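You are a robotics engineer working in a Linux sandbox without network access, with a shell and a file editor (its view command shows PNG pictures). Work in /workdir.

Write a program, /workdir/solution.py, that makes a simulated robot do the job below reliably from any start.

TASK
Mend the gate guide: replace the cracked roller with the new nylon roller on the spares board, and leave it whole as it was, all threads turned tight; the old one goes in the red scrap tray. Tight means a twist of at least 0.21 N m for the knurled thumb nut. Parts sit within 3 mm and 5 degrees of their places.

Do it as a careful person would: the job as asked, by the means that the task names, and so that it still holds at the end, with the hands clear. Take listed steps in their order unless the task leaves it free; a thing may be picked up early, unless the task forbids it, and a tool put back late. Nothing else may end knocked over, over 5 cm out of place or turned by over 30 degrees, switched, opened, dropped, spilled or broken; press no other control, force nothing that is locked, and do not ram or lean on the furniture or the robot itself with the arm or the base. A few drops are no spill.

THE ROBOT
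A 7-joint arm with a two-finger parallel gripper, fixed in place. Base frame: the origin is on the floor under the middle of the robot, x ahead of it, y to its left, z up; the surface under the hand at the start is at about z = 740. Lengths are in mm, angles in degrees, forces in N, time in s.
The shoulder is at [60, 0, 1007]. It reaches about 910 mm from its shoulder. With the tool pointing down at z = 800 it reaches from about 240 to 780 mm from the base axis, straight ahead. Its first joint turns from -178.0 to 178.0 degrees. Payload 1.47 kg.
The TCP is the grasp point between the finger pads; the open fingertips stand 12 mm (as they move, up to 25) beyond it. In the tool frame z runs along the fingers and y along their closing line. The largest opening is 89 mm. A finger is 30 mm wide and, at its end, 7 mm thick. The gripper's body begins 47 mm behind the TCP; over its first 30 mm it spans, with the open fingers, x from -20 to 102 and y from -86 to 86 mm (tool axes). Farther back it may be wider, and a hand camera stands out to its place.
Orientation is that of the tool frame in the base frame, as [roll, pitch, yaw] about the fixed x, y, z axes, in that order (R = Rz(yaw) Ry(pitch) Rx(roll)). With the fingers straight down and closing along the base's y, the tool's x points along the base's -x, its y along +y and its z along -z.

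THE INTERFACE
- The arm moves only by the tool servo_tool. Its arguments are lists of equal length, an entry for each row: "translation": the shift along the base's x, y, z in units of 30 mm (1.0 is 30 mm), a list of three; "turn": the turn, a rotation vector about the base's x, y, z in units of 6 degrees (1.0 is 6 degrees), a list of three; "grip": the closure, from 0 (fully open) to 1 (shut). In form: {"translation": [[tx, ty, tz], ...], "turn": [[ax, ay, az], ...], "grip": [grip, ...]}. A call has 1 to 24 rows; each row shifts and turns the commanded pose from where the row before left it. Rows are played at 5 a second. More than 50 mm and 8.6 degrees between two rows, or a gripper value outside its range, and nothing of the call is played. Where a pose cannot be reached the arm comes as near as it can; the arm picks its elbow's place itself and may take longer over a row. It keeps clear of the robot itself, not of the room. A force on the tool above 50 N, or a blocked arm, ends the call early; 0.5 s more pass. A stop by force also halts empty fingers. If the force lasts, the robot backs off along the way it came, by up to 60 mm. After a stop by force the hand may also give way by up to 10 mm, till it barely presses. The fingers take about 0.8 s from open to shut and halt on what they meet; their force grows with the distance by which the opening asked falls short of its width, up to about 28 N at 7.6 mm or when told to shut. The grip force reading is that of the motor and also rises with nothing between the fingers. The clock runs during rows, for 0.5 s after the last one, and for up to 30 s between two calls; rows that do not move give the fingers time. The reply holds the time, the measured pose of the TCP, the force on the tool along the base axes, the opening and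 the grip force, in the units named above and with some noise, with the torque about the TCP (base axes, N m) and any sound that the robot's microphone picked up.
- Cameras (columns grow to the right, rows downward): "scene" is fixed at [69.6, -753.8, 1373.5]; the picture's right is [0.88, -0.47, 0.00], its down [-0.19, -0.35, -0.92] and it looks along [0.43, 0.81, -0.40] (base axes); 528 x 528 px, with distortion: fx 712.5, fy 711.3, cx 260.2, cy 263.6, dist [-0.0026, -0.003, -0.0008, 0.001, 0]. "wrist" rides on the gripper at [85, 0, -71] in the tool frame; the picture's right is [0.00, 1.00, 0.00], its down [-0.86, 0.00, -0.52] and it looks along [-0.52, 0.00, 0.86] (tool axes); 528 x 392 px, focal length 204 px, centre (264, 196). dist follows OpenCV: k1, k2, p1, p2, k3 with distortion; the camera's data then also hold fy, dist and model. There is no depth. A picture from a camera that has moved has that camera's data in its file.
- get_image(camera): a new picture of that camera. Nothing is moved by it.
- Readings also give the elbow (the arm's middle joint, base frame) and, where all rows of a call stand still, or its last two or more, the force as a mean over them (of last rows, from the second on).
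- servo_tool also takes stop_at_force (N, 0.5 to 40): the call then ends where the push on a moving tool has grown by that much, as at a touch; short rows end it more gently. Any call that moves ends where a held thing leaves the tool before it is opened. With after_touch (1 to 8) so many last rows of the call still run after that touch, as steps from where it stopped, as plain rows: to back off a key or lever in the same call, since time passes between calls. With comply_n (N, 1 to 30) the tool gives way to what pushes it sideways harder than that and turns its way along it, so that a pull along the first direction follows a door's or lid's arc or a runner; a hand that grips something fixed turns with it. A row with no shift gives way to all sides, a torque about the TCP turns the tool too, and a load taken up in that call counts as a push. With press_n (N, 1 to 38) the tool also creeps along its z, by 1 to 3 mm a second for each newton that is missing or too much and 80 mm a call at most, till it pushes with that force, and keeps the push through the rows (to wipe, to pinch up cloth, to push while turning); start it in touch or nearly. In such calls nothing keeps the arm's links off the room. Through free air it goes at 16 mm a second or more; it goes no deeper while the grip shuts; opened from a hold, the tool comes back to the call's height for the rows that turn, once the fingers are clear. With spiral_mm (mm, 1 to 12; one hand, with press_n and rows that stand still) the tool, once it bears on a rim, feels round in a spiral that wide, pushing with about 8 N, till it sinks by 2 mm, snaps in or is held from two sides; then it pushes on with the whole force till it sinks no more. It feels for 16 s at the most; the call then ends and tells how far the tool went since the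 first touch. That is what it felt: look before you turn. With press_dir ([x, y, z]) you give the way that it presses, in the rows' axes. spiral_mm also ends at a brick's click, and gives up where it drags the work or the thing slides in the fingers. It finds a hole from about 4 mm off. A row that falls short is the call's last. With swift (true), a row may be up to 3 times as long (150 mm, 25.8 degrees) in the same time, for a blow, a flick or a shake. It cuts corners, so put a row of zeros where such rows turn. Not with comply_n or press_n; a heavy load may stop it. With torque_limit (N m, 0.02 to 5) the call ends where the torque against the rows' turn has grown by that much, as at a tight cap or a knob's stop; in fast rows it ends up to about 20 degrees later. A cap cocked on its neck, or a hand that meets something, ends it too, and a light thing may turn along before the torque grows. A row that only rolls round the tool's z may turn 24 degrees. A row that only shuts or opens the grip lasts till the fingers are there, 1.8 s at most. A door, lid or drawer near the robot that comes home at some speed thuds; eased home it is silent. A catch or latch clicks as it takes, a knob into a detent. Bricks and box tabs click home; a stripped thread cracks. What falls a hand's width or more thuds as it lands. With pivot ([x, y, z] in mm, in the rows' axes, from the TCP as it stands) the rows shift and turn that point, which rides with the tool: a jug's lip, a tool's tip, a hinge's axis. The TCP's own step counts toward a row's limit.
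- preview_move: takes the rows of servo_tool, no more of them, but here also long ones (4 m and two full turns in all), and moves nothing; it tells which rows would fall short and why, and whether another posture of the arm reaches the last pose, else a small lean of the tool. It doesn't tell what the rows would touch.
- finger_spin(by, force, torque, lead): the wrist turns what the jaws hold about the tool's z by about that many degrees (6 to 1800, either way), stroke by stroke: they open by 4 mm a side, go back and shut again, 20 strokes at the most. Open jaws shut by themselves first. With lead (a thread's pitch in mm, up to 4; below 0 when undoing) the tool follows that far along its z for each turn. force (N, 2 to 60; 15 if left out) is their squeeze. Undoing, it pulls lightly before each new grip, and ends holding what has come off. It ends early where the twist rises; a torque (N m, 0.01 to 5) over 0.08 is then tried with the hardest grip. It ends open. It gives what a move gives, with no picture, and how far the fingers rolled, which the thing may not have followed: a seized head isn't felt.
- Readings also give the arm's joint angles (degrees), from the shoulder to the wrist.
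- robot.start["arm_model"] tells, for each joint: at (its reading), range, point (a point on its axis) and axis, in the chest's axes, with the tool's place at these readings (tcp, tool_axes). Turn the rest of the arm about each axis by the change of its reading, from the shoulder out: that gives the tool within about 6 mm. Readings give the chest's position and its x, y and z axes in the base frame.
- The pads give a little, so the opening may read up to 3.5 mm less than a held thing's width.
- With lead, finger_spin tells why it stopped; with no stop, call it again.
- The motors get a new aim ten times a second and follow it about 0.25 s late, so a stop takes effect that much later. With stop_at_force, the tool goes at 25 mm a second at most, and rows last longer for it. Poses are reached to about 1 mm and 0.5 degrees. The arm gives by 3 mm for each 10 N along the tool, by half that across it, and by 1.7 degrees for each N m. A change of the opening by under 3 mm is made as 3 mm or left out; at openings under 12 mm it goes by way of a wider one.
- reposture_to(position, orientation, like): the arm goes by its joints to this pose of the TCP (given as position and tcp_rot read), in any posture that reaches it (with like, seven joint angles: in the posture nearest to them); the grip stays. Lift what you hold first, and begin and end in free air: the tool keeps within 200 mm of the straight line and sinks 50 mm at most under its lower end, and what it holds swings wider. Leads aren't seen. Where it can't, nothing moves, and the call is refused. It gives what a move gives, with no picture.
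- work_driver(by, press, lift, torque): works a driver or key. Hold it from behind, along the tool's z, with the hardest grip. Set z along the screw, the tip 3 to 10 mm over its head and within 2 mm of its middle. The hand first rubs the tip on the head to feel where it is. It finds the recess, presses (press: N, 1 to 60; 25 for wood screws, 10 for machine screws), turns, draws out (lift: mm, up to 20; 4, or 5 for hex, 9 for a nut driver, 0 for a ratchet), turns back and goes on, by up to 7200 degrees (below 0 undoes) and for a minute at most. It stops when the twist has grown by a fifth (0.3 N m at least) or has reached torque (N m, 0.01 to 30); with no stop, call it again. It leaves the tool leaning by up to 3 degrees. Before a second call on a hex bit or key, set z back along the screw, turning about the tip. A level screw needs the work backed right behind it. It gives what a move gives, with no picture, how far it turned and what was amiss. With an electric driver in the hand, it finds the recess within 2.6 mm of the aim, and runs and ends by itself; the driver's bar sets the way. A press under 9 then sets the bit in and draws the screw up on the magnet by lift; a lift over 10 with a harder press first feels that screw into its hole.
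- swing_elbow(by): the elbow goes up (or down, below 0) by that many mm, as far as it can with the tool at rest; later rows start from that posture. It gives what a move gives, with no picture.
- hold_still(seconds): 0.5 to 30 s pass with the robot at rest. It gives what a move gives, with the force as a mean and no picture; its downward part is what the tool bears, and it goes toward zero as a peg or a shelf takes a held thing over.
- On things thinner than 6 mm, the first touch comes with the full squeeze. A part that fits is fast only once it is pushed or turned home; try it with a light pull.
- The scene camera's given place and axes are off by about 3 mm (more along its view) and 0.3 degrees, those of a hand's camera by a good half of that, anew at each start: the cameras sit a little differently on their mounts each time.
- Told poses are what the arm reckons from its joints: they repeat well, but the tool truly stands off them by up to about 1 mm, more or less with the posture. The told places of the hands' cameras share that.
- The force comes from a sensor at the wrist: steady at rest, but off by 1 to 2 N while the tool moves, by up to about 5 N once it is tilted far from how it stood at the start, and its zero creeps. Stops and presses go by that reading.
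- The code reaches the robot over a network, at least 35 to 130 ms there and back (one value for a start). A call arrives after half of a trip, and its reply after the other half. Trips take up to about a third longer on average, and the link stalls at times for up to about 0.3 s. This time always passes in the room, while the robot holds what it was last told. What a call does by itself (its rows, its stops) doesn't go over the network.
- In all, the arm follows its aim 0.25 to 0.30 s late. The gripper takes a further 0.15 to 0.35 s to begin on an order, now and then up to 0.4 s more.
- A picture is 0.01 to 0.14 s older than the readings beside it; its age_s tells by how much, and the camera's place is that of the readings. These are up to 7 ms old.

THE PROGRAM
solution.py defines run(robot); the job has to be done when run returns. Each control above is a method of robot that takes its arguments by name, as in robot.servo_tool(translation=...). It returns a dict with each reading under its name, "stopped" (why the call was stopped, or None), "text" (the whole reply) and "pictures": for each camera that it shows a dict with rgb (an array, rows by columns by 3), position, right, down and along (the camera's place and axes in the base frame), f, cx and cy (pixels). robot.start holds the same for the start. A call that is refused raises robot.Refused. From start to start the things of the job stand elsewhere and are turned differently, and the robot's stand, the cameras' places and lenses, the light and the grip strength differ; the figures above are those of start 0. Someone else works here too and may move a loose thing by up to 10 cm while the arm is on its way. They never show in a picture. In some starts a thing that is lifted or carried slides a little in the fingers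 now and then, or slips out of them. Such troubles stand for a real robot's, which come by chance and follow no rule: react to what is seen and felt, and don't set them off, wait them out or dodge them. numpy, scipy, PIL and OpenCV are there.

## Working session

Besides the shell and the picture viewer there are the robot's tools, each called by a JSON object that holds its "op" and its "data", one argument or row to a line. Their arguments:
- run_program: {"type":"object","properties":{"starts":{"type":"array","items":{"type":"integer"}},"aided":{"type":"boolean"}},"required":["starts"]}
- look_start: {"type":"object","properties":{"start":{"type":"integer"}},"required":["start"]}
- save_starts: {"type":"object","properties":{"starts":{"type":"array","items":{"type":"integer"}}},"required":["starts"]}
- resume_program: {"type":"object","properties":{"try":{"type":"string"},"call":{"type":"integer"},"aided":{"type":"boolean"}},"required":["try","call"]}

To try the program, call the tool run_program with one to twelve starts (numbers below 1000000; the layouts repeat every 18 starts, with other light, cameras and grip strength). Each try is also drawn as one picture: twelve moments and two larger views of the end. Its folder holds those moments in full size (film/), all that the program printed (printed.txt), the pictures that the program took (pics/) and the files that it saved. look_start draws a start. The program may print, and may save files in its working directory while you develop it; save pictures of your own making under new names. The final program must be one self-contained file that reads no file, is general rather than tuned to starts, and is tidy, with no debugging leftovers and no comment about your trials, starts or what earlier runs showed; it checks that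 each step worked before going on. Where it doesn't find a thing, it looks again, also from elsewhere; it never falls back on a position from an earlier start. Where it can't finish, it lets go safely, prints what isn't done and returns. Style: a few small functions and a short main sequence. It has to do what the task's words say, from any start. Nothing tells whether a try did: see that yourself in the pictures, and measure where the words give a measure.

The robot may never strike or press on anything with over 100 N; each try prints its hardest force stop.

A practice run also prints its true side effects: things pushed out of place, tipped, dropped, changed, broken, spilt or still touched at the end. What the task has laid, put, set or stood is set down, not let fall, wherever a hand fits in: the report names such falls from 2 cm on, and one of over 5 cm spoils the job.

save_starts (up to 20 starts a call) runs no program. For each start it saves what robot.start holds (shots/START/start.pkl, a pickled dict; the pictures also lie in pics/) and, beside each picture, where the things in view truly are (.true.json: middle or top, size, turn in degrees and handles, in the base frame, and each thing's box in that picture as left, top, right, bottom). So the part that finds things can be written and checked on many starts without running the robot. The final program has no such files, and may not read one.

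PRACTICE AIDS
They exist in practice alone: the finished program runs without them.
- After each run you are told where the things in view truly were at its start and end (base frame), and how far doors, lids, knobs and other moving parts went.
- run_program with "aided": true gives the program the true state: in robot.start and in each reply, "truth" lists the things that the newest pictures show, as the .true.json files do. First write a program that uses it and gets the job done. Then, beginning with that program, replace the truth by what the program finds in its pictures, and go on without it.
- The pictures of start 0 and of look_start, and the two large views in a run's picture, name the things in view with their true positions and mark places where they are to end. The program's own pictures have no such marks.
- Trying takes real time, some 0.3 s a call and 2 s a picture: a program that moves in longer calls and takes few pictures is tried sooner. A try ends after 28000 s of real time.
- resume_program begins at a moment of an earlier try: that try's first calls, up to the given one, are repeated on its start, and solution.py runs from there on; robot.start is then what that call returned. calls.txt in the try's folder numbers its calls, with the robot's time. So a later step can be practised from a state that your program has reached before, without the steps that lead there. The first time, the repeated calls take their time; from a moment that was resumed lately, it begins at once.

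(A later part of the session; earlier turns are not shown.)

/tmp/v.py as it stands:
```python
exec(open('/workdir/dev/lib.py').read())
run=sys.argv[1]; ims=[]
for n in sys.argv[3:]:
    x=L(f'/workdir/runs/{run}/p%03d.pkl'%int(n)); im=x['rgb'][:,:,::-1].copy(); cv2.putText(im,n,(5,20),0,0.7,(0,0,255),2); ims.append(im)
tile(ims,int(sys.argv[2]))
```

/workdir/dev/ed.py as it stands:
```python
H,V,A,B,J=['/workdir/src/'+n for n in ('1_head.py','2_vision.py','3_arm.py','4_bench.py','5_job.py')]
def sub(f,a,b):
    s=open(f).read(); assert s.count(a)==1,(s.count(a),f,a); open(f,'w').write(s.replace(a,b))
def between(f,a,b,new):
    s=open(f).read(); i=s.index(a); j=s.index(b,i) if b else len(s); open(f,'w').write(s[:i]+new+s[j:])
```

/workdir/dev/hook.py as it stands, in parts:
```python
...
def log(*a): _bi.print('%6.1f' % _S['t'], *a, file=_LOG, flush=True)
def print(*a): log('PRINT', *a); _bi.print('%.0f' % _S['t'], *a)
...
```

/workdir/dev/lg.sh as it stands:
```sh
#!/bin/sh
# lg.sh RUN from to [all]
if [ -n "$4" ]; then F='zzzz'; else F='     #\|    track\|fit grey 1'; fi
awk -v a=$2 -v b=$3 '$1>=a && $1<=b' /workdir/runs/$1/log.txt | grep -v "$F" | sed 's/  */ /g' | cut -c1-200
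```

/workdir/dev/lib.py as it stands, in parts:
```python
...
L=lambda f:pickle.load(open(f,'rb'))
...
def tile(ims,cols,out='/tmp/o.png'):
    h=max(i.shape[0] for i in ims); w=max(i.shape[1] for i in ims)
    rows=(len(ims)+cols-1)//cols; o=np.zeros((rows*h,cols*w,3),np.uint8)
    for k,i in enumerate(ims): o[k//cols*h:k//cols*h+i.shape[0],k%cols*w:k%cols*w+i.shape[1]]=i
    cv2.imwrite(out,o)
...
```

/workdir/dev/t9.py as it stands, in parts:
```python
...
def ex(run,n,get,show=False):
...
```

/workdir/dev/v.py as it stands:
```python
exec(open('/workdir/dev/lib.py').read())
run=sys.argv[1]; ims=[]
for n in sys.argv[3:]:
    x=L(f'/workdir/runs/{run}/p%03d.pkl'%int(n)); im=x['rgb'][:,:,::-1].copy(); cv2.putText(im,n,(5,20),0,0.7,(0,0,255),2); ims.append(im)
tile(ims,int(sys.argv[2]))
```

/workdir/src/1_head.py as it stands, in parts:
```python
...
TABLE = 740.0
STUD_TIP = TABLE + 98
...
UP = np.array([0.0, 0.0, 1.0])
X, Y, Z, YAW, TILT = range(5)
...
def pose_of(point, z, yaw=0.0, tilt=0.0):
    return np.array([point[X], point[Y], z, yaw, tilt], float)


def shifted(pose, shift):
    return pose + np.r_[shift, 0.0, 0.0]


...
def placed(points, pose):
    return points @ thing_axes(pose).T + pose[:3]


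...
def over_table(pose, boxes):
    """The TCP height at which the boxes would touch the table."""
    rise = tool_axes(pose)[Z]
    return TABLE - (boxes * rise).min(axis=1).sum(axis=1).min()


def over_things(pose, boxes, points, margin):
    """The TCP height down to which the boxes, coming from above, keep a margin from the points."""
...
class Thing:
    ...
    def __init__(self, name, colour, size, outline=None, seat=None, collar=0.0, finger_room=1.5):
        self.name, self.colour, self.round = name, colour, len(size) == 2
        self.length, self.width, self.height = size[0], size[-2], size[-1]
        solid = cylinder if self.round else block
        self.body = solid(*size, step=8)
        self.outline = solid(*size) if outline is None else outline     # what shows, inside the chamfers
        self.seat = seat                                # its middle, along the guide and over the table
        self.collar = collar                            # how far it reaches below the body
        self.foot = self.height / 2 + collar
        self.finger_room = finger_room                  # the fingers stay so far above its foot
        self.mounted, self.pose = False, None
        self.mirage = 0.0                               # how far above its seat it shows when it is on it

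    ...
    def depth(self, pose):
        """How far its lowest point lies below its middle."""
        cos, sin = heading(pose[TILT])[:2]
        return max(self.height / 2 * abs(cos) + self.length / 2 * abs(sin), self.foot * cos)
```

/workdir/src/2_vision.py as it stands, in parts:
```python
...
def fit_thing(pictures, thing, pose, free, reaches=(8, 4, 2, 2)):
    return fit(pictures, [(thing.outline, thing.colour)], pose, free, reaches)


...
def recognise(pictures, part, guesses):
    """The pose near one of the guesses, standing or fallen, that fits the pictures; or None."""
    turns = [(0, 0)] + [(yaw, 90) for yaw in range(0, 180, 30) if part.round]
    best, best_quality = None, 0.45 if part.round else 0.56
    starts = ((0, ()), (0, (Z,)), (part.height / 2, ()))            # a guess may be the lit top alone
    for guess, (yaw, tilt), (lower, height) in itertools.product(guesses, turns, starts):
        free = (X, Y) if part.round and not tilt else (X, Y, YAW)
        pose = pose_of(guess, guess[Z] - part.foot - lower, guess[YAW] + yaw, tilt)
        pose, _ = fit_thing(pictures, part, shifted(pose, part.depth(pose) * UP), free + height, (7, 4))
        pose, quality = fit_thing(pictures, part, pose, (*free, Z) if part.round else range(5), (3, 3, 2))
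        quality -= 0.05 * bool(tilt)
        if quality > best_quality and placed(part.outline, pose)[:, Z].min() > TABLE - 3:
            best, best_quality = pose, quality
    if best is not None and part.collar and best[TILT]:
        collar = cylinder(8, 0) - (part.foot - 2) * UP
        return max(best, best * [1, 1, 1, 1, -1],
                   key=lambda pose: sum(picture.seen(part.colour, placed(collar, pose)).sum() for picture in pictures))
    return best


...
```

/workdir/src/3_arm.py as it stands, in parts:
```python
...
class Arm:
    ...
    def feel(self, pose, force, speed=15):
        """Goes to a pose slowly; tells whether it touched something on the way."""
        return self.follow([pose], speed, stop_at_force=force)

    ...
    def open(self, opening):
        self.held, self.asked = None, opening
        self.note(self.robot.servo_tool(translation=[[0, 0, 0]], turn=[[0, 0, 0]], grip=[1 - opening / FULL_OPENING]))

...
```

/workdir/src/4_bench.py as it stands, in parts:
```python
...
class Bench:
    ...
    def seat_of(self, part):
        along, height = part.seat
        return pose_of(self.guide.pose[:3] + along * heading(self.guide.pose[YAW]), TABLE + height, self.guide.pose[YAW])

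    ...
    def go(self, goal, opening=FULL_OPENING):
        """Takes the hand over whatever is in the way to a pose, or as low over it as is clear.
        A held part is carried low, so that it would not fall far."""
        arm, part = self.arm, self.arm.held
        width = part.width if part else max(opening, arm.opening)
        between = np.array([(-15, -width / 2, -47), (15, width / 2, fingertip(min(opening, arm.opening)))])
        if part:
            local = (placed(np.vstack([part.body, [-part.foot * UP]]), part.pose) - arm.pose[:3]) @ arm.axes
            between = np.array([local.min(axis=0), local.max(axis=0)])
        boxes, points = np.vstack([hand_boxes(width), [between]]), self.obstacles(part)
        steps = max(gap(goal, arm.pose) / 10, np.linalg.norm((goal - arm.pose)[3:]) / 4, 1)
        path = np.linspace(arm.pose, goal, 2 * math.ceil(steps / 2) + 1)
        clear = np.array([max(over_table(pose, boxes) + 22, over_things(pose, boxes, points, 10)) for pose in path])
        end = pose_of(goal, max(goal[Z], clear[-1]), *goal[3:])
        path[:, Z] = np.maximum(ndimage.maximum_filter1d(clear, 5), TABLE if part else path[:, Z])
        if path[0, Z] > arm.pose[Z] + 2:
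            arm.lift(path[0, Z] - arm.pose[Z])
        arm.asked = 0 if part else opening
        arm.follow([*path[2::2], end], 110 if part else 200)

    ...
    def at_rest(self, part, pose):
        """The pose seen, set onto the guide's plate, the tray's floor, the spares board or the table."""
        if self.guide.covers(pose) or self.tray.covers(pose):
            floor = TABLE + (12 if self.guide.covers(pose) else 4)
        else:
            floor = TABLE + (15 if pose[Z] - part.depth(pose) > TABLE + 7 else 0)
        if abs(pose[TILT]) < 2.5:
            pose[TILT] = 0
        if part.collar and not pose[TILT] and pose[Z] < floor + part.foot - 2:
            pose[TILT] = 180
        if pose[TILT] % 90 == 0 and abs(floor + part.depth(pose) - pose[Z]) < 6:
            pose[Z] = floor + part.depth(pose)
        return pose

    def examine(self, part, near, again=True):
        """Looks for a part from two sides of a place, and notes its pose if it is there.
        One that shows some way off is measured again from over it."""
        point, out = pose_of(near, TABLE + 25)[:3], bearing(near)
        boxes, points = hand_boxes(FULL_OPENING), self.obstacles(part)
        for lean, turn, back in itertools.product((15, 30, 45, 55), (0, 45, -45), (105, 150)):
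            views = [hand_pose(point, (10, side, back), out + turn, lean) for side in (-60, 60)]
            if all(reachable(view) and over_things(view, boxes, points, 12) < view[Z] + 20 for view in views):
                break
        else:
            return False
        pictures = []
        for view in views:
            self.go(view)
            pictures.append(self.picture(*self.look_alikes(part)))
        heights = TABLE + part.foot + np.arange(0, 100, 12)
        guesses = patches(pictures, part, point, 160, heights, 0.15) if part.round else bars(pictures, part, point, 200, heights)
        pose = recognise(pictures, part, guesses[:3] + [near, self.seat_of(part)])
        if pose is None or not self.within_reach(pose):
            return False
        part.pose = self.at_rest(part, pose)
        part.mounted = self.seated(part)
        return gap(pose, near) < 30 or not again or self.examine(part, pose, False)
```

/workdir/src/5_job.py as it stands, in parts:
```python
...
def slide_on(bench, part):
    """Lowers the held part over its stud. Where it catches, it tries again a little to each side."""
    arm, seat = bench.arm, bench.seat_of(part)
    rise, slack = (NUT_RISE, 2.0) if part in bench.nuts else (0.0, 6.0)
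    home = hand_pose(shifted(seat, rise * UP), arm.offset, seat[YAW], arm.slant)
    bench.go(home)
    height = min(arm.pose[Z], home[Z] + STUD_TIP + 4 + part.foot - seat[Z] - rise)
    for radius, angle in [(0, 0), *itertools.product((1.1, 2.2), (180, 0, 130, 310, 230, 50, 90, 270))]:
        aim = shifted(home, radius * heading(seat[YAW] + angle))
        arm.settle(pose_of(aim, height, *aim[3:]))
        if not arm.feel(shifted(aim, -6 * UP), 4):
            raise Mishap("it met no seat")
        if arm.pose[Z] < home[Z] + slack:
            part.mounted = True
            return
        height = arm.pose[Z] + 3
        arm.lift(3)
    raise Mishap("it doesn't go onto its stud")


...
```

```bash
cd /workdir && dev/lg.sh 027_start113 861 975 | cut -c1-170 | head -50; dev/lg.sh 021_start33 770 787 all | cut -c1-170
```

```text
 861.5 PRINT DROP thumb nut at [-63. -46. 869.]
 863.1 PRINT off thumb nut: the fingers don't hold it
 870.7 pic 55 examine call 305
 874.0 pic 56 examine call 308
 874.0 < patches thumb nut[ 90.2 -424.39 751. 0. 0. ] = ([ 90.2 -424.39 751. 0. 0. ] [ 198.2 -264.39 751. 0. 0. ] [ 198.2 -296.39 763. 0. 0. ]) TRUTH [89.0, -424.0, 748.0
 874.0 hyp [ 90.11 -424.49 751. 0. 0. ] q 0.80
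 874.0 hyp [ 90.26 -424.74 752.87 0. 0. ] q 0.88
 874.0 hyp [ 90.28 -424.75 753.02 0. 0. ] q 0.88
 874.0 hyp [ 90.26 -424.74 752.87 0. 0. ] q 0.88
 874.0 hyp [ 89.22 -424.06 746. 0. 0. ] q 0.54
 874.0 hyp [ 90.26 -424.74 752.87 0. 0. ] q 0.88
 874.0 hyp [ 191.51 -277.81 758.2 0. 0. ] q 0.46
 874.0 hyp [ 192.03 -276.29 757.23 0. 0. ] q 0.44
 874.0 hyp [ 191.09 -278.78 760.15 0. 0. ] q 0.46
 874.0 hyp [ 192.64 -275.38 752.89 0. 0. ] q 0.45
 874.0 hyp [ 198. -272.11 755. 10.39 90. ] q 0.55
 874.0 hyp [ 198.21 -271.94 754.86 11.47 90. ] q 0.56
 874.0 hyp [ 197.64 -272.26 755.09 10.67 90. ] q 0.55
 874.0 hyp [ 198.19 -271.87 754.84 12.22 90. ] q 0.57
 874.0 hyp [ 198.94 -270.07 750. 8.16 90. ] q 0.45
 874.0 hyp [ 197.87 -272.44 755.35 10.34 90. ] q 0.55
 874.0 hyp [ 197.78 -272.47 755. 9.26 90. ] q 0.56
 874.0 hyp [ 198.35 -271.5 754.23 12.73 90. ] q 0.58
 874.0 hyp [ 197.67 -272.44 755.02 8.38 90. ] q 0.54
 874.0 hyp [ 198.33 -271.54 754.26 12.83 90. ] q 0.57
 874.0 hyp [ 199.15 -270.9 750. 10.23 90. ] q 0.44
 874.0 hyp [ 198.08 -272.21 755.1 11.85 90. ] q 0.55
 874.0 hyp [ 197.73 -272.49 755. 11.54 90. ] q 0.54
 874.0 hyp [ 198.18 -271.79 754.5 12.5 90. ] q 0.57
 874.0 hyp [ 199.65 -266.91 749.13 28.64 90. ] q 0.44
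 874.0 hyp [ 198.24 -271.9 754.87 11.66 90. ] q 0.55
 874.0 hyp [ 199.68 -268.37 750. 15.81 90. ] q 0.51
 874.0 hyp [ 198.34 -271.75 754.73 11.81 90. ] q 0.56
 874.0 hyp [ 197.94 -272.33 755.78 11.93 90. ] q 0.57
 874.0 hyp [ 197.31 -273.19 748.26 100.17 90. ] q 0.43
 874.0 hyp [ 192.18 -277.13 758.77 62.41 90. ] q 0.44
 874.0 hyp [ 195.5 -277.28 755.68 155.31 90. ] q 0.64
 874.0 hyp [ 204.68 -268.52 744.68 169.03 90. ] q 0.41
 874.0 hyp [ 196.05 -276.68 754.7 156.15 90. ] q 0.60
 874.0 hyp [ 196.24 -275.41 755. 155.25 90. ] q 0.53
 874.0 hyp [ 195.44 -277.61 755.95 155.03 90. ] q 0.66
 874.0 hyp [ 195.92 -276.03 761. 153.92 90. ] q 0.49
 874.0 hyp [ 197.98 -272.43 750. 157. 90. ] q 0.46
 874.0 hyp [ 195.5 -277.53 755.78 154.68 90. ] q 0.66
 874.0 hyp [ 196.54 -281.89 757.89 128.32 90. ] q 0.51
 874.0 hyp [ 196.99 -281.68 757.76 128.77 90. ] q 0.50
 874.0 hyp [ 196.6 -281.6 757.74 127.96 90. ] q 0.51
 874.0 hyp [ 90.11 -424.49 751. 0. 0. ] q 0.80
 874.0 hyp [ 90.26 -424.74 752.87 0. 0. ] q 0.88
 874.0 hyp [ 90.28 -424.75 753.02 0. 0. ] q 0.88
 770.1 #228 servo_ 2 [650.9, 235.3, 887.0] [-180.0, 0.0, 82.5] F [1.2, 0.1, -1.3] Mz 0.02 w 39.4 j [-2, 1, -62] 
 771.7 #229 servo_ 24 4 [650.0, 234.6, 881.5] [179.9, 0.1, 82.9] F [1.1, -1.3, -0.5] Mz 0.01 w 39.4 j [-2, 1, -62] stopped in row 5: the force on the tool changed by as m
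 772.6 #230 servo_ 1 9 [650.2, 235.4, 884.7] [180.0, 0.0, 83.0] F [1.1, 0.4, -1.2] Mz 0.02 w 39.4 j [-2, 1, -62] 
 773.7 #231 servo_ 2 [650.8, 238.0, 884.5] [179.9, 0.0, 82.4] F [1.1, -0.3, -1.1] Mz 0.02 w 39.4 j [-2, 1, -61] 
 775.0 #232 servo_ 24 4 [650.7, 237.0, 883.6] [180.0, 0.1, 82.4] F [1.0, -0.9, -1.0] Mz 0.02 w 39.4 j [-2, 1, -61] stopped in row 3: the force on the tool changed by as m
 776.0 #233 servo_ 1 9 [651.6, 237.8, 887.3] [-179.7, 0.2, 82.5] F [1.4, 0.1, -1.5] Mz 0.02 w 39.4 j [-2, 1, -61] 
 777.1 #234 servo_ 2 [648.7, 235.4, 886.5] [179.9, -0.1, 82.5] F [0.8, 0.5, -1.2] Mz 0.02 w 39.4 j [-2, 1, -61] 
 778.2 #235 servo_ 2 [649.9, 236.5, 886.2] [179.9, -0.1, 82.5] F [1.2, 0.1, -1.5] Mz 0.03 w 39.4 j [-2, 1, -61] 
 779.5 #236 servo_ 2 [649.6, 236.0, 887.1] [-179.7, 0.2, 83.0] F [0.9, 0.4, -1.6] Mz 0.02 w 39.4 j [-2, 1, -62] 
 781.0 #237 servo_ 24 4 [650.1, 234.4, 881.1] [179.9, 0.0, 82.9] F [1.1, -1.4, -0.4] Mz 0.02 w 39.4 j [-2, 1, -62] stopped in row 4: the force on the tool changed by as m
 781.9 #238 servo_ 1 9 [649.3, 235.8, 884.3] [179.9, -0.1, 83.0] F [1.1, 0.0, -0.9] Mz 0.02 w 39.4 j [-2, 1, -62] 
 783.0 #239 servo_ 2 [651.8, 236.8, 884.2] [-179.7, 0.2, 82.5] F [0.8, 0.1, -1.2] Mz 0.02 w 39.4 j [-2, 1, -61] 
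 784.4 #240 servo_ 24 4 [651.5, 235.5, 882.4] [179.6, 0.2, 82.5] F [0.8, -0.7, -0.4] Mz 0.02 w 39.4 j [-2, 1, -61] stopped in row 3: the force on the tool changed by as m
 785.6 #241 servo_ 1 9 [652.1, 237.3, 884.8] [-179.7, 0.2, 82.5] F [1.2, 0.4, -0.8] Mz 0.03 w 28.9 j [-2, 1, -61] stopped in row 1: the held thing left the tool; the comm
 785.6 PRINT put on the new roller: the fingers don't hold it
```

```bash
cd /workdir && dev/lg.sh 027_start113 874.1 975 | grep -v hyp | cut -c1-190 | head -40; dev/lg.sh 021_start33 722 770 all | grep -v "hyp\|track" | cut -c1-150
```

```text
 881.7 pic 57 examine call 311
 885.2 pic 58 examine call 314
 885.2 < patches thumb nut[ 176.8 -410.2 848. 44.2 0. ] = () TRUTH [89.0, -424.0, 748.0] 113.0 0 cpu 0.0
 891.9 pic 59 examine call 318
 895.7 pic 60 examine call 321
 895.7 < patches new roller[ 330.76 -583.68 760. 0. 0. ] = ([ 330.76 -583.68 784. 0. 0. ]) TRUTH [330.0, -583.0, 760.0] -148.0 0 cpu 0.1
 895.7 > lay_aside thumb nut[ 176.8 -410.2 848. 44.2 0. ]
 895.7 > find thumb nut[ 176.8 -410.2 848. 44.2 0. ]
 905.9 pic 61 examine call 324
 909.7 pic 62 examine call 327
 909.7 < patches thumb nut[ 176.8 -410.2 848. 44.2 0. ] = () TRUTH [89.0, -424.0, 748.0] 113.0 0 cpu 0.0
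 915.5 pic 63 examine call 331
 919.0 pic 64 examine call 334
 919.0 < patches thumb nut[ 176.8 -410.2 848. 44.2 0. ] = () TRUTH [89.0, -424.0, 748.0] 113.0 0 cpu 0.0
 924.7 pic 65 overview call 337
 924.7 < patches thumb nut[ 176.8 -410.2 848. 44.2 0. ] = ([ 198.68 -279.29 755. 0. 0. ]) TRUTH [89.0, -424.0, 748.0] 113.0 0 cpu 0.0
 928.0 pic 66 overview call 340
 928.0 < patches thumb nut[ 176.8 -410.2 848. 44.2 0. ] = ([ 196.33 -279.62 755. 0. 0. ]) TRUTH [89.0, -424.0, 748.0] 113.0 0 cpu 0.0
 933.0 pic 67 overview call 343
 933.0 < patches thumb nut[ 176.8 -410.2 848. 44.2 0. ] = ([ 196.15 -276.9 755. 0. 0. ]) TRUTH [89.0, -424.0, 748.0] 113.0 0 cpu 0.0
 936.0 pic 68 overview call 346
 936.0 < patches thumb nut[ 176.8 -410.2 848. 44.2 0. ] = ([ 195.43 -274.98 755. 0. 0. ]) TRUTH [89.0, -424.0, 748.0] 113.0 0 cpu 0.0
 943.5 pic 69 overview call 349
 943.5 < patches thumb nut[ 176.8 -410.2 848. 44.2 0. ] = () TRUTH [89.0, -424.0, 748.0] 113.0 0 cpu 0.0
 946.5 pic 70 overview call 352
 946.5 < patches thumb nut[ 176.8 -410.2 848. 44.2 0. ] = () TRUTH [89.0, -424.0, 748.0] 113.0 0 cpu 0.0
 956.8 pic 71 overview call 356
 956.8 < patches thumb nut[ 176.8 -410.2 848. 44.2 0. ] = () TRUTH [89.0, -424.0, 748.0] 113.0 0 cpu 0.0
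 959.8 pic 72 overview call 359
 959.8 < patches thumb nut[ 176.8 -410.2 848. 44.2 0. ] = () TRUTH [89.0, -424.0, 748.0] 113.0 0 cpu 0.0
 971.5 pic 73 overview call 363
 971.5 < patches thumb nut[ 176.8 -410.2 848. 44.2 0. ] = () TRUTH [89.0, -424.0, 748.0] 113.0 0 cpu 0.0
 974.5 pic 74 overview call 366
 974.5 < patches thumb nut[ 176.8 -410.2 848. 44.2 0. ] = () TRUTH [89.0, -424.0, 748.0] 113.0 0 cpu 0.0
 974.5 PRINT off thumb nut: it isn't to be seen
 722.4 #198 servo_ 17 2.5 [476.0, 88.2, 786.7] [-180.0, -49.6, 11.9] F [0.9, -0.1, -1.7] Mz 0.02 w 39.8 j [-54, -18, 40] stopped in row 16: the force 
 723.9 #199 servo_ 1 [475.3, 87.5, 786.9] [-180.0, -49.6, 11.9] F [0.9, -0.1, -1.0] Mz 0.03 w 55.8 j [-54, -18, 40] 
 723.9 < set_down [475.07 88.65 785.6 12.06 49.3 ] = None cpu 1.0
 723.9 > find new roller[482.11 89.49 760.03 11.9 -0.3 ]
 725.2 #200 servo_ 2 [475.4, 88.1, 820.1] [-180.0, -49.6, 11.9] F [1.4, 0.2, -1.4] Mz 0.0 w 55.8 j [-62, -23, 36] 
 727.5 #201 servo_ 6 [458.4, 22.7, 863.8] [-179.8, -14.7, 11.9] F [0.8, 0.2, -0.7] Mz 0.01 w 88.5 j [-22, -4, -7] 
 728.6 pic 34 examine call 203
 731.4 #204 servo_ 8 [433.1, 140.4, 864.3] [-179.7, -15.1, 11.9] F [1.1, -0.2, -1.0] Mz 0.02 w 88.5 j [-6, -8, 16] 
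 732.5 pic 35 examine call 206
 732.5 < patches new roller[482.11 89.49 760.03 11.9 -0.3 ] = ([482.11 89.49 784. 0. 0. ] [454.11 245.49 772. 0. 0. ]) TRUTH [483.0, 90.0, 760.0] -61.
 732.5 < find new roller[481.47 89.73 760. 11.9 0. ] = None TRUTH [483.0, 90.0, 760.0] -61.0 0 cpu 4.4
 732.5 < plan_grasp new roller[481.47 89.73 760. 11.9 0. ] = ([481.47 89.73 781.89 82.69 0. ] 60 0.00) TRUTH [483.0, 90.0, 760.0] -61.0 0 cpu 0.0
 740.9 #208 servo_ 15 [657.1, 281.4, 895.8] [179.8, -0.3, 82.9] F [1.0, 0.0, -1.3] Mz 0.02 w 88.5 j [-1, 1, -58] 
 742.1 pic 36 close_look call 210
 742.1 fit grey 1 from [656.45 281.67 746. 82.69 0. ] by [-0.41 0.04 0. 0.01 0. ] q 0.80 
 742.1 > pick_up new roller[481.47 89.73 760. 11.9 0. ]
 746.4 #211 servo_ 14 [481.4, 90.6, 810.3] [179.7, 0.3, 82.4] F [1.2, 0.1, -0.8] Mz 0.02 w 59.7 j [-4, 0, -70] 
 747.5 pic 37 pick_up call 213
 747.5 fit white 1 from [481.47 89.73 760. 11.9 0. ] by [ 0.27 -0.23 0. 0. 0. ] q 0.86 
 748.8 #214 servo_ 2 [481.3, 89.3, 810.3] [-179.9, 0.0, 82.9] F [1.4, 0.2, -1.0] Mz 0.02 w 59.7 j [-4, 1, -72] 
 749.9 #215 servo_ 2 [482.0, 90.0, 810.2] [-179.9, 0.0, 82.9] F [1.2, 0.0, -1.0] Mz 0.02 w 59.7 j [-4, 1, -72] 
 751.0 #216 servo_ 2 [481.2, 89.5, 810.3] [-179.9, 0.0, 82.4] F [1.2, 0.2, -1.0] Mz 0.03 w 59.7 j [-4, 1, -71] 
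 752.9 #217 servo_ 6 5 [481.4, 89.6, 782.3] [-179.8, 0.0, 82.4] F [1.1, 0.2, -0.9] Mz 0.03 w 59.7 j [-4, 2, -72] 
 754.9 #218 servo_ 1 [481.4, 89.3, 782.4] [-179.8, 0.0, 82.6] F [1.1, 0.0, -0.7] Mz 0.03 w 39.8 j [-4, 2, -72] 
 754.9 < pick_up new roller[481.47 89.73 760. 11.9 0. ] = None TRUTH [482.0, 91.0, 760.0] -61.0 0 cpu 0.5
 754.9 > slide_on new roller[481.47 89.73 760. 11.9 0. ]
 756.9 #219 servo_ 5 9 [481.2, 89.9, 804.5] [179.4, 0.0, 82.6] F [0.9, 0.3, -1.4] Mz 0.02 w 39.8 j [-4, 1, -71] 
 761.1 #220 servo_ 17 [651.1, 233.4, 891.8] [-179.8, 0.6, 82.7] F [-0.4, -4.9, 2.2] Mz 0.02 w 39.4 j [-3, 1, -62] 
 762.4 #221 servo_ 3 [652.5, 235.4, 889.1] [179.8, 0.0, 82.5] F [0.0, -6.3, 6.4] Mz 0.02 w 39.4 j [-2, 2, -62] 
 763.5 #222 servo_ 2 [652.2, 236.0, 887.3] [179.4, -0.2, 82.6] F [1.3, -7.0, 9.7] Mz 0.03 w 39.4 j [-2, 2, -62] 
 764.7 #223 servo_ 2 [651.2, 235.6, 885.2] [179.6, 0.0, 82.7] F [1.7, -7.7, 10.5] Mz 0.01 w 39.4 j [-2, 1, -62] 
 765.8 #224 servo_ 2 [651.0, 236.7, 884.6] [180.0, 0.0, 82.8] F [2.3, -8.1, 10.5] Mz 0.01 w 39.4 j [-2, 2, -62] 
 767.0 #225 servo_ 24 4 [650.8, 237.7, 884.3] [-180.0, 0.0, 82.5] F [1.0, -0.3, -0.5] Mz 0.02 w 39.4 j [-2, 1, -61] stopped in row 3: the force on the
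 768.0 #226 servo_ 1 9 [650.6, 237.4, 887.2] [179.9, 0.0, 82.5] F [1.2, 0.4, -1.3] Mz 0.02 w 39.4 j [-2, 1, -61] 
 769.0 #227 servo_ 2 [650.9, 235.2, 887.0] [-180.0, 0.0, 82.5] F [1.3, 0.0, -1.3] Mz 0.03 w 39.4 j [-2, 1, -62] 
```

```bash
cd /workdir && cat > dev/slides.py <<'E'
import glob,re,sys
for run in sys.argv[1:]:
    T=open(run+'/log.txt').read().split('\n'); out=[]; last=None; grip=None; name=''
    for i,l in enumerate(T):
        m=re.search(r'#\d+ \S+ \d+ \S* ?\[(.*?)\] .* w (\S+)',l)
        if m: last=eval('['+m.group(1)+']'); w=m.group(2)
        if re.search(r'> (lay_aside|put_on|scrap)',l): name=l.split()[3][:3]
        if '> set_down' in l: z=float(re.search(r'\[(.*?)\]',l).group(1).split()[2]); tilt=float(re.search(r'\[(.*?)\]',l).group(1).split()[4])
        if '< set_down' in l: out.append('%s%+.0f%s'%(name,last[2]-z,'L' if abs(tilt)>3 else ''))
        if '< pick_up' in l: grip=last[2]-float(re.search(r'\[(.*?)\]',l).group(1).split()[2])
        if '< slide_on' in l: out.append('ON%s%+.0f'%(name,last[2]-grip-{'new':786,'cra':786,'spa':812,'bri':823,'thu':845}[name]))
        if 'DROP' in l: out.append('d')
        elif "don't hold" in l and 'd' not in out[-1:]: out.append('SLIP')
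    print(run.split('/')[-1],' '.join(out))
E
python3 dev/slides.py runs/012_* runs/013_* runs/021_* runs/018_* runs/019_* runs/027_* | cut -c1-260
```

```text
012_start1 thu-4 thu-3 bri+0 spa+0 cra+0 new+0L ONnew+0 ONspa-0 SLIP ONbri+4 ONthu+0 ONthu+0
012_start10 thu-4 SLIP thu-0 bri-0 spa-1 cra+0 new+0L ONnew+0 ONspa+0 ONbri-0 ONthu+0 ONthu+0
012_start12 thu-4 thu-3 bri+1 spa+0 cra+0 ONnew+0 ONspa-0 ONbri-0 ONthu+0 ONthu+0
012_start5 thu-4 thu-4 bri+0 spa-1 cra-0 ONnew+1 ONspa+0 ONbri-0 ONthu-0 ONthu+0
013_start15 d
013_start2 thu-5 d thu-0 d bri-0 d spa-0 d cra+0 d new-0L ONnew-0 ONspa-0 SLIP ONbri+0 d
013_start3 thu-4 d thu-0 d bri+0 spa+0 cra-0 ONnew+0 ONspa+0 d
013_start9 thu-4 thu-5 SLIP
021_start18 
021_start20 thu-4 thu-4 bri+0 spa+0 cra-0 new+0L ONnew-0 ONspa+0 ONbri+0 ONthu+0 ONthu+1
021_start21 thu-2 thu-4 bri+0 spa+0 cra-0 ONnew-0 ONspa-0 SLIP SLIP ONbri+0 ONthu+0 ONthu+0
021_start22 thu-0 thu-4 bri+0 spa-0 cra+8 SLIP ONnew-0 ONspa+0 ONbri+5 ONthu+1 ONthu+0
021_start24 thu-4 thu-4 bri+0 spa+0 cra+0 new+0L ONnew-0 ONspa+0 ONbri-0 ONthu+0 ONthu+0
021_start25 
021_start26 thu-3 thu-4 bri+0 spa+0 cra-0 new-0L ONnew+0 ONspa-0 ONbri+0 ONthu+0 ONthu+1
021_start27 
021_start29 thu-4 thu-4 bri+0 spa-0 cra+0 new+0L ONnew+0 ONspa-0 ONbri+0 ONthu+0 ONthu-0
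021_start31 thu-6 thu-4 bri+3 spa+0 cra+0 new+0L ONnew-0 ONspa+5 ONbri-0 ONthu+0 ONthu+0
021_start32 thu-4 thu-5 bri+0 spa-0 cra-0 ONnew-0 ONspa+0 ONbri+0 ONthu+0 ONthu+0
021_start33 thu-3 thu-5 bri+0 spa+0 cra+0 new+1L SLIP new-1L ONnew-0 ONspa+0 ONbri-0 ONthu+0 ONthu+0
018_start4 thu-5 thu-4 d bri+0 d d bri+0 d bri+0L ONbri+0 d bri+0 SLIP d ONbri-0 d bri+0 d bri+0 ONbri+0 d
018_start6 thu-4 thu-4 d
018_start7 thu-3 thu-5 d bri+0 d ONbri+0 d bri+2L d ONbri+0 d bri+1 d
018_start8 thu-4 thu-4 d bri+0L d
019_start11 thu-4 thu-3 d bri+0 d bri+1 ONbri-0 d bri+3L d bri+5L ONbri+4 d bri+0 d
019_start13 thu-3 thu-5 d bri+0 d ONbri+0 d bri+0 d ONbri+0 d bri+0L d ONbri+0 d bri+1 d ONbri-0 d bri-0 d d bri+0 d d bri+16 bri+16L d bri+0L
019_start14 thu-4 thu-5 d bri-0 d ONbri+0 d bri+0 ONbri+0 d bri+0 d ONbri+0 d bri+3L d bri+0 ONbri+0 d bri+0 d bri+5L ONbri+0 d bri+0 d ONbri+0 d bri+2L d
019_start16 thu-4 thu-4 d bri+0 ONbri+0 d bri+0L d
027_start101 thu-4 d thu+0L d ONthu+0 d thu-0 d
027_start113 thu-0 d thu-0 ONthu+0 d thu+6L ONthu+0 d
027_start114 thu-5 d thu+0 ONthu+0 d
027_start122 thu-3 d
```

```bash
cd /workdir && cat dev/t9.py; python3 dev/v.py 027_start101 2 57 58 69 70; dev/lg.sh 027_start101 810 990 | grep -v hyp | cut -c1-170 | grep -v patches
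```

```text
exec(open('/workdir/dev/t4.py').read().split("def ex(")[0])
_f=fit; Q=[]
def fit(*a,**k):
    r=_f(*a,**k); Q.append(r); return r
def ex(run,n,get,show=False):
    n0=int(run.split('start')[1])%18; b=bench_at(run,n0,n); part=get(b); ps=[saved(f'/workdir/runs/{run}/p%03d.pkl'%k) for k in (n,n+1)]
    pics=[p for p,x in ps]; it=iter(pics); b.go=lambda *a:None; b.arm.picture=lambda c:next(it); Q.clear(); t0=time.time()
    near=part.pose.copy(); mid=(np.array(ps[0][1]['tcp'])+ps[1][1]['tcp'])/2
    if gap(near,mid)>90: near=pose_of(mid+20*heading(bearing(mid)),750)
    ok=b.examine(part,near,False)
    key={'new roller':'nylon'}.get(part.name,part.name)
    T=[t for t in ps[1][1]['truth'] if key in t['name']]; t=min(T,key=lambda t:gap(t['centre'],part.pose)) if T else None
    qs=sorted([(round(q,2),gap(p,t['centre'])<6 if t else False) for p,q in Q],reverse=True)
    print(run,n,part.name,part.pose if ok else None,part.mounted,'truth',t and (t['centre'],t['yaw'],t['tilt']),'q true',max([q for q,k in qs if k] or [0]),'false',max([q for q,k in qs if not k] or [0]),'%.1fs'%(time.time()-t0))
    if show: return [overlay(p,x,[(part.outline,part.colour,part.pose)],S=3,pad=40) for p,x in ps]
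br=lambda b:b.bridge
def pairs(run,name):
    out=[]; cur=None; last=None
    for l in open(f'/workdir/runs/{run}/log.txt'):
        if '> find ' in l: cur=l.split('> find ')[1].strip()
        if ' pic ' in l and 'examine' in l and cur and cur.startswith(name):
            n=int(l.split()[2])
            if last==n-1: out.append(n-1); last=None
            else: last=n
    return out
def full_bench(run,n):
    n0=int(run.split('start')[1])%18; b=bench_at(run,n0,n); ps=[]
    for k in range(14):
        x=L(f'/workdir/runs/{run}/p%03d.pkl'%k)
        if x['tag']=='survey': ps.append(k)
    b.map_table([saved(f'/workdir/runs/{run}/p%03d.pkl'%k)[0] for k in [ps[0]-1]+ps]); b.arm.can_reach=lambda p:True
    return b
 810.2 PRINT DROP thumb nut at [-86. -77. 795.]
 811.7 PRINT off thumb nut: the fingers don't hold it
 819.2 pic 49 examine call 262
 822.7 pic 50 examine call 265
 832.4 pic 51 examine call 268
 836.3 pic 52 examine call 271
 843.2 pic 53 examine call 274
 847.1 pic 54 examine call 277
 856.3 pic 55 examine call 280
 860.0 pic 56 examine call 283
 860.0 > lay_aside thumb nut[533.12 140.35 751. 0. 0. ]
 860.0 > find thumb nut[533.12 140.35 751. 0. 0. ]
 870.0 pic 57 examine call 286
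 873.6 pic 58 examine call 289
 873.6 < find thumb nut[532.72 141.73 745. 0. 180. ] = None TRUTH [534.0, 141.0, 752.0] 5.0 45 cpu 4.9
 873.6 < plan_grasp thumb nut[532.72 141.73 745. 0. 180. ] = ([532.61 141.78 770.83 -24.26 -28. ] 50 180.00) TRUTH [534.0, 141.0, 752.0] 5.0 45 cpu 0.1
 873.6 > pick_up thumb nut[532.72 141.73 745. 0. 180. ]
 881.8 pic 59 pick_up call 293
 881.8 fit brass 1 from [532.72 141.73 745. 0. 180. ] by [-0.94 1.1 0. 0. 0. ] q 0.21 
 881.8 PRINT off thumb nut: it has moved
 886.7 pic 60 examine call 296
 890.3 pic 61 examine call 299
 896.4 pic 62 examine call 302
 900.0 pic 63 examine call 305
 908.0 pic 64 examine call 308
 911.7 pic 65 examine call 311
 911.7 > lay_aside thumb nut[533.48 141.37 751. 0. 0. ]
 911.7 > find thumb nut[533.48 141.37 751. 0. 0. ]
 922.4 pic 66 examine call 314
 926.3 pic 67 examine call 317
 926.3 < find thumb nut[533.13 139.81 751. 0. 0. ] = None TRUTH [534.0, 141.0, 752.0] 5.0 45 cpu 4.9
 926.3 < plan_grasp thumb nut[533.13 139.81 751. 0. 0. ] = ([533.13 139.81 768.67 -54.26 0. ] 50 0.00) TRUTH [534.0, 141.0, 752.0] 5.0 45 cpu 0.0
 926.3 > pick_up thumb nut[533.13 139.81 751. 0. 0. ]
 934.7 pic 68 pick_up call 321
 934.7 fit brass 1 from [533.13 139.81 751. 0. 0. ] by [-0.9 0.64 0. 0. 0. ] q 0.51 
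 939.5 < pick_up thumb nut[533.13 139.81 751. 0. 0. ] = None TRUTH [535.0, 142.0, 752.0] 5.0 46 cpu 0.5
 939.5 < free_spot = [491.29 174.18 768.7 -54.26 0.1 ] cpu 0.0
 939.5 > set_down [491.29 174.18 768.7 -54.26 0.1 ]
 947.0 < set_down [491.29 174.18 768.7 -54.26 0.1 ] = None cpu 0.2
 947.0 < lay_aside thumb nut[491.66 174.18 751. -54.1 0. ] = None TRUTH [493.0, 177.0, 752.0] 7.0 45 cpu 5.7
 947.0 > find thumb nut[491.66 174.18 751. -54.1 0. ]
 952.5 pic 69 examine call 333
 956.2 pic 70 examine call 336
 956.2 < find thumb nut[491.46 175.44 751. 0. 0. ] = None TRUTH [493.0, 177.0, 752.0] 7.0 45 cpu 4.4
 956.2 < plan_grasp thumb nut[491.46 175.44 751. 0. 0. ] = ([491.46 175.44 768.67 -54.26 0. ] 50 0.00) TRUTH [493.0, 177.0, 752.0] 7.0 45 cpu 0.0
 970.5 pic 71 close_look call 342
 970.5 > pick_up thumb nut[491.46 175.44 751. 0. 0. ]
 975.1 pic 72 pick_up call 345
 975.1 fit brass 1 from [491.46 175.44 751. 0. 0. ] by [-1.28 1.81 0. 0. 0. ] q 0.45 
 983.1 < pick_up thumb nut[491.46 175.44 751. 0. 0. ] = None TRUTH [493.0, 177.0, 752.0] 6.0 47 cpu 0.4
 983.1 > slide_on thumb nut[491.46 175.44 751. 0. 0. ]
 988.5 PRINT DROP thumb nut at [-45. -0. 875.]
 989.9 PRINT on thumb nut: the fingers don't hold it
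```

View /tmp/o.png

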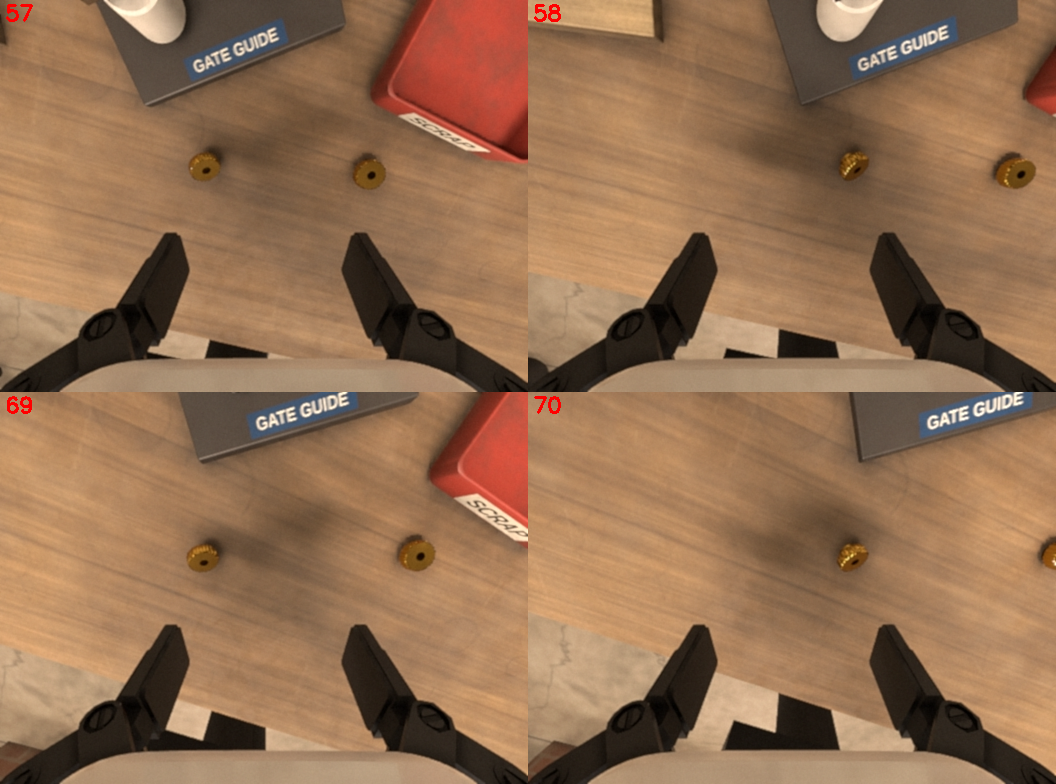

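```bash
cd /workdir && python3 - <<'E'
exec(open('dev/ed.py').read())
sub(V,'''    turns = [(0, 0)] + [(yaw, 90) for yaw in range(0, 180, 30) if part.round]
''','''    turns = [(0, 0)] + [(yaw, 90) for yaw in range(0, 180, 30) if part.round]
    turns += [(yaw, 45) for yaw in range(0, 360, 45) if part.collar]    # resting on collar and rim
''')
sub(V,'if best is not None and part.collar and best[TILT]:','if best is not None and part.collar and best[TILT] == 90:')
sub(B,'if pose[TILT] % 90 == 0 and abs(floor','if pose[TILT] % 45 == 0 and abs(floor')
sub(B,'itertools.product((15, 30, 45, 55), (0, 45, -45), (105, 150))','itertools.product((15, 30, 45, 55, -5), (0, 45, -45), (105, 150))')
sub(H,'''        self.finger_room = finger_room ''','''        self.sag = self.height / 3                      # how far it may slide down in the fingers
        self.finger_room = finger_room ''')
sub(B,'''        clear = np.array([max(over_table(pose, boxes) + 22, over_things(pose, boxes, points, 10)) for pose in path])
''','''        sag = part.sag if part else 0
        clear = [max(over_table(pose, boxes) + 22, over_things(pose, boxes, points, 10) + sag) for pose in path]
''')
sub(J,'else (0.0, 6.0)','else (0.0, part.sag + 4)')
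sub(J,'''    height = min(arm.pose[Z], home[Z] + STUD_TIP + 4 + part.foot - seat[Z] - rise)
''','''    height = min(arm.pose[Z], home[Z] + STUD_TIP + 4 + part.foot - seat[Z] - rise)
    if arm.feel(pose_of(home, height, *home[3:]), 4):                   # it hangs lower than it did
        height = arm.pose[Z] + 3
''')
E
sed -n 1,25p dev/t4.py; cat > /tmp/a.py <<'E'
exec(open('/workdir/dev/t9.py').read())
n1=lambda b:b.nuts[1]; n0=lambda b:b.nuts[0]
for n in (51,57,62,66,69): ex('027_start101',n,n1)
for n in (49,53): ex('027_start101',n,n0)
ex('027_start113',38,n0);ex('027_start113',40,n1)
E
python3 /tmp/a.py
```

```text
exec(open('/workdir/dev/lib.py').read())
def bench_at(run,n0,n):
    b=Bench(FR(n0)); x=L(f'/workdir/runs/{run}/p%03d.pkl'%n)
    for t,(name,pose,m) in zip(b.things,x['things']): t.pose=pose; t.mounted=m
    return b
def ex(run,n0,n,get,near,hover=None):
    b=bench_at(run,n0,n); part=get(b); ps=[saved(f'/workdir/runs/{run}/p%03d.pkl'%k) for k in (n,n+1)]
    alike=[t for t in b.others(part) if t.name!='stud' and (t.colour==part.colour or (part.colour,t.colour)==('grey','white'))]
    pics=[p for p,x in ps]
    for p in pics:
        for t in alike: p.hide(placed(t.outline,t.pose))
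    g=patches(pics,part,np.r_[near,765],160,TABLE+part.foot+np.array([0,12,26,45,66,80,94]),0.15)[:2]
    pose=recognise(pics,part,g)
    key={'new roller':'nylon'}.get(part.name,part.name)
    t=min([t for t in ps[1][1]['truth'] if key in t['name']],key=lambda t:gap(t['centre'],near))
    print(n,part.name,pose,'truth',t['centre'],t['tilt'],end=' ')
    if hover:
        h,_=saved(f'/workdir/runs/{run}/p%03d.pkl'%hover)
        print('hover',fit_thing([h],part,pose,(X,Y),(4,2,2))[0][:3]-pose[:3],'joint',fit_thing(pics+[h],part,pose,(X,Y,Z),(3,2))[0][:3],end='')
    print()
ex('008_start5',5,36,lambda b:b.new,(169,-527))
ex('008_start5',5,31,lambda b:b.new,(331,-511),34)
for n,near,h in ((53,(482,184),55),(56,(476,182),58),(59,(484,186),61),(62,(487,203),65)): ex('008_start0',0,n,lambda b:b.nuts[0],near,h)
ex('008_start0',0,69,lambda b:b.nuts[1],(433,248),72)
027_start101 51 thumb nut [533.54 141.06 754.14 236.93  45.  ] False truth ([534.0, 141.0, 752.0], 5.0, 45) q true 0.74 false 0.0 5.4s
027_start101 57 thumb nut [533.28 140.35 754.14 238.    45.  ] False truth ([534.0, 141.0, 752.0], 5.0, 45) q true 0.81 false 0.0 7.7s
027_start101 62 thumb nut [533.35 140.52 754.14 238.47  45.  ] False truth ([534.0, 141.0, 752.0], 5.0, 45) q true 0.81 false 0.28 7.7s
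027_start101 66 thumb nut [533.23 140.14 754.14 238.05  45.  ] False truth ([534.0, 141.0, 752.0], 5.0, 45) q true 0.82 false 0.0 7.2s
027_start101 69 thumb nut [491.8  175.81 754.14 234.66  45.  ] False truth ([493.0, 177.0, 752.0], 7.0, 45) q true 0.82 false 0.34 7.4s
027_start101 49 thumb nut [532.98 140.99 754.14 240.1   45.  ] False truth ([534.0, 141.0, 752.0], 5.0, 45) q true 0.94 false 0.89 13.9s
027_start101 53 thumb nut [571.98 -18.07 751.     0.     0.  ] False truth ([572.0, -19.0, 748.0], -115.0, 0) q true 0.89 false 0.69 7.1s
027_start113 38 thumb nut [  90.2  -424.39  751.      0.      0.  ] False truth ([89.0, -424.0, 748.0], 113.0, 0) q true 0.9 false 0.66 6.6s
027_start113 40 thumb nut [  90.85 -378.63  755.     43.3    90.  ] False truth ([88.0, -380.0, 755.0], -47.0, 90) q true 0.63 false 0.42 3.0s
```

```bash
cd /workdir && python3 - <<'E'
exec(open('dev/ed.py').read())
between(V,'    for guess, (yaw, tilt), (lower, height) in itertools.product(guesses, turns, starts):','    if best is not None and part.collar','''    for guess in guesses:
        for (yaw, tilt), (lower, height) in itertools.product(turns, starts):
            free = (X, Y) if part.round and not tilt else (X, Y, YAW)
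            pose = pose_of(guess, guess[Z] - part.foot - lower, guess[YAW] + yaw, tilt)
            pose, _ = fit_thing(pictures, part, shifted(pose, part.depth(pose) * UP), free + height, (7, 4))
            pose, quality = fit_thing(pictures, part, pose, (*free, Z) if part.round else range(5), (3, 3, 2))
            quality -= 0.05 * bool(tilt)
            if quality > best_quality and placed(part.outline, pose)[:, Z].min() > TABLE - 3:
                best, best_quality = pose, quality
        if best_quality > 0.78:
            break
''')
sub(B,'guesses[:3] + [near, self.seat_of(part)]','[near, *guesses[:3], self.seat_of(part)]')
E
grep -a "DROP" runs/019_start11/log.txt | tail -2; dev/lg.sh 019_start11 1775 1800 | grep " pic "; python3 - <<'E'
exec(open('/workdir/dev/lib.py').read())
import re
ims=[]
for run,t in (('019_start11',1780),('019_start16',783)):
    ns=[int(l.split()[2]) for l in open(f'/workdir/runs/{run}/log.txt') if ' pic ' in l and float(l.split()[0])>t][:4]
    for n in ns[:2]+ns[3:]:
        x=L(f'/workdir/runs/{run}/p%03d.pkl'%n); im=x['rgb'][:,:,::-1].copy(); cv2.putText(im,str(n),(5,20),0,0.7,(0,0,255),2); ims.append(im)
    print(ns,[t for t in x['truth'] if 'bridge' in t['name'] or 'base' in t['name']])
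tile(ims,3)
E
```

```text
1698.7 PRINT DROP bridge at [ -16. -102.  802.]
1779.8 PRINT DROP bridge at [  0.   0. 875.]
1787.1 pic 78 examine call 549
1790.8 pic 79 examine call 552
1796.0 pic 80 examine call 555
[78, 79, 80, 81] [{'name': 'gate guide base', 'centre': [657.0, 153.0, 789.0], 'size': [190.0, 100.0, 98.0], 'yaw': -42.0, 'tilt': 0, 'foot_top_z': [740.0, 838.0]}, {'name': 'guide bridge', 'centre': [633.0, 121.0, 768.0], 'size': [136.0, 32.0, 8.0], 'yaw': -46.0, 'tilt': 90, 'foot_top_z': [752.0, 784.0]}]
[43, 44, 45, 46] [{'name': 'gate guide base', 'centre': [559.0, 275.0, 789.0], 'size': [190.0, 100.0, 98.0], 'yaw': -88.0, 'tilt': 0, 'foot_top_z': [740.0, 838.0]}, {'name': 'guide bridge', 'centre': [520.0, 277.0, 768.0], 'size': [136.0, 32.0, 8.0], 'yaw': -85.0, 'tilt': 90, 'foot_top_z': [752.0, 784.0]}]
```

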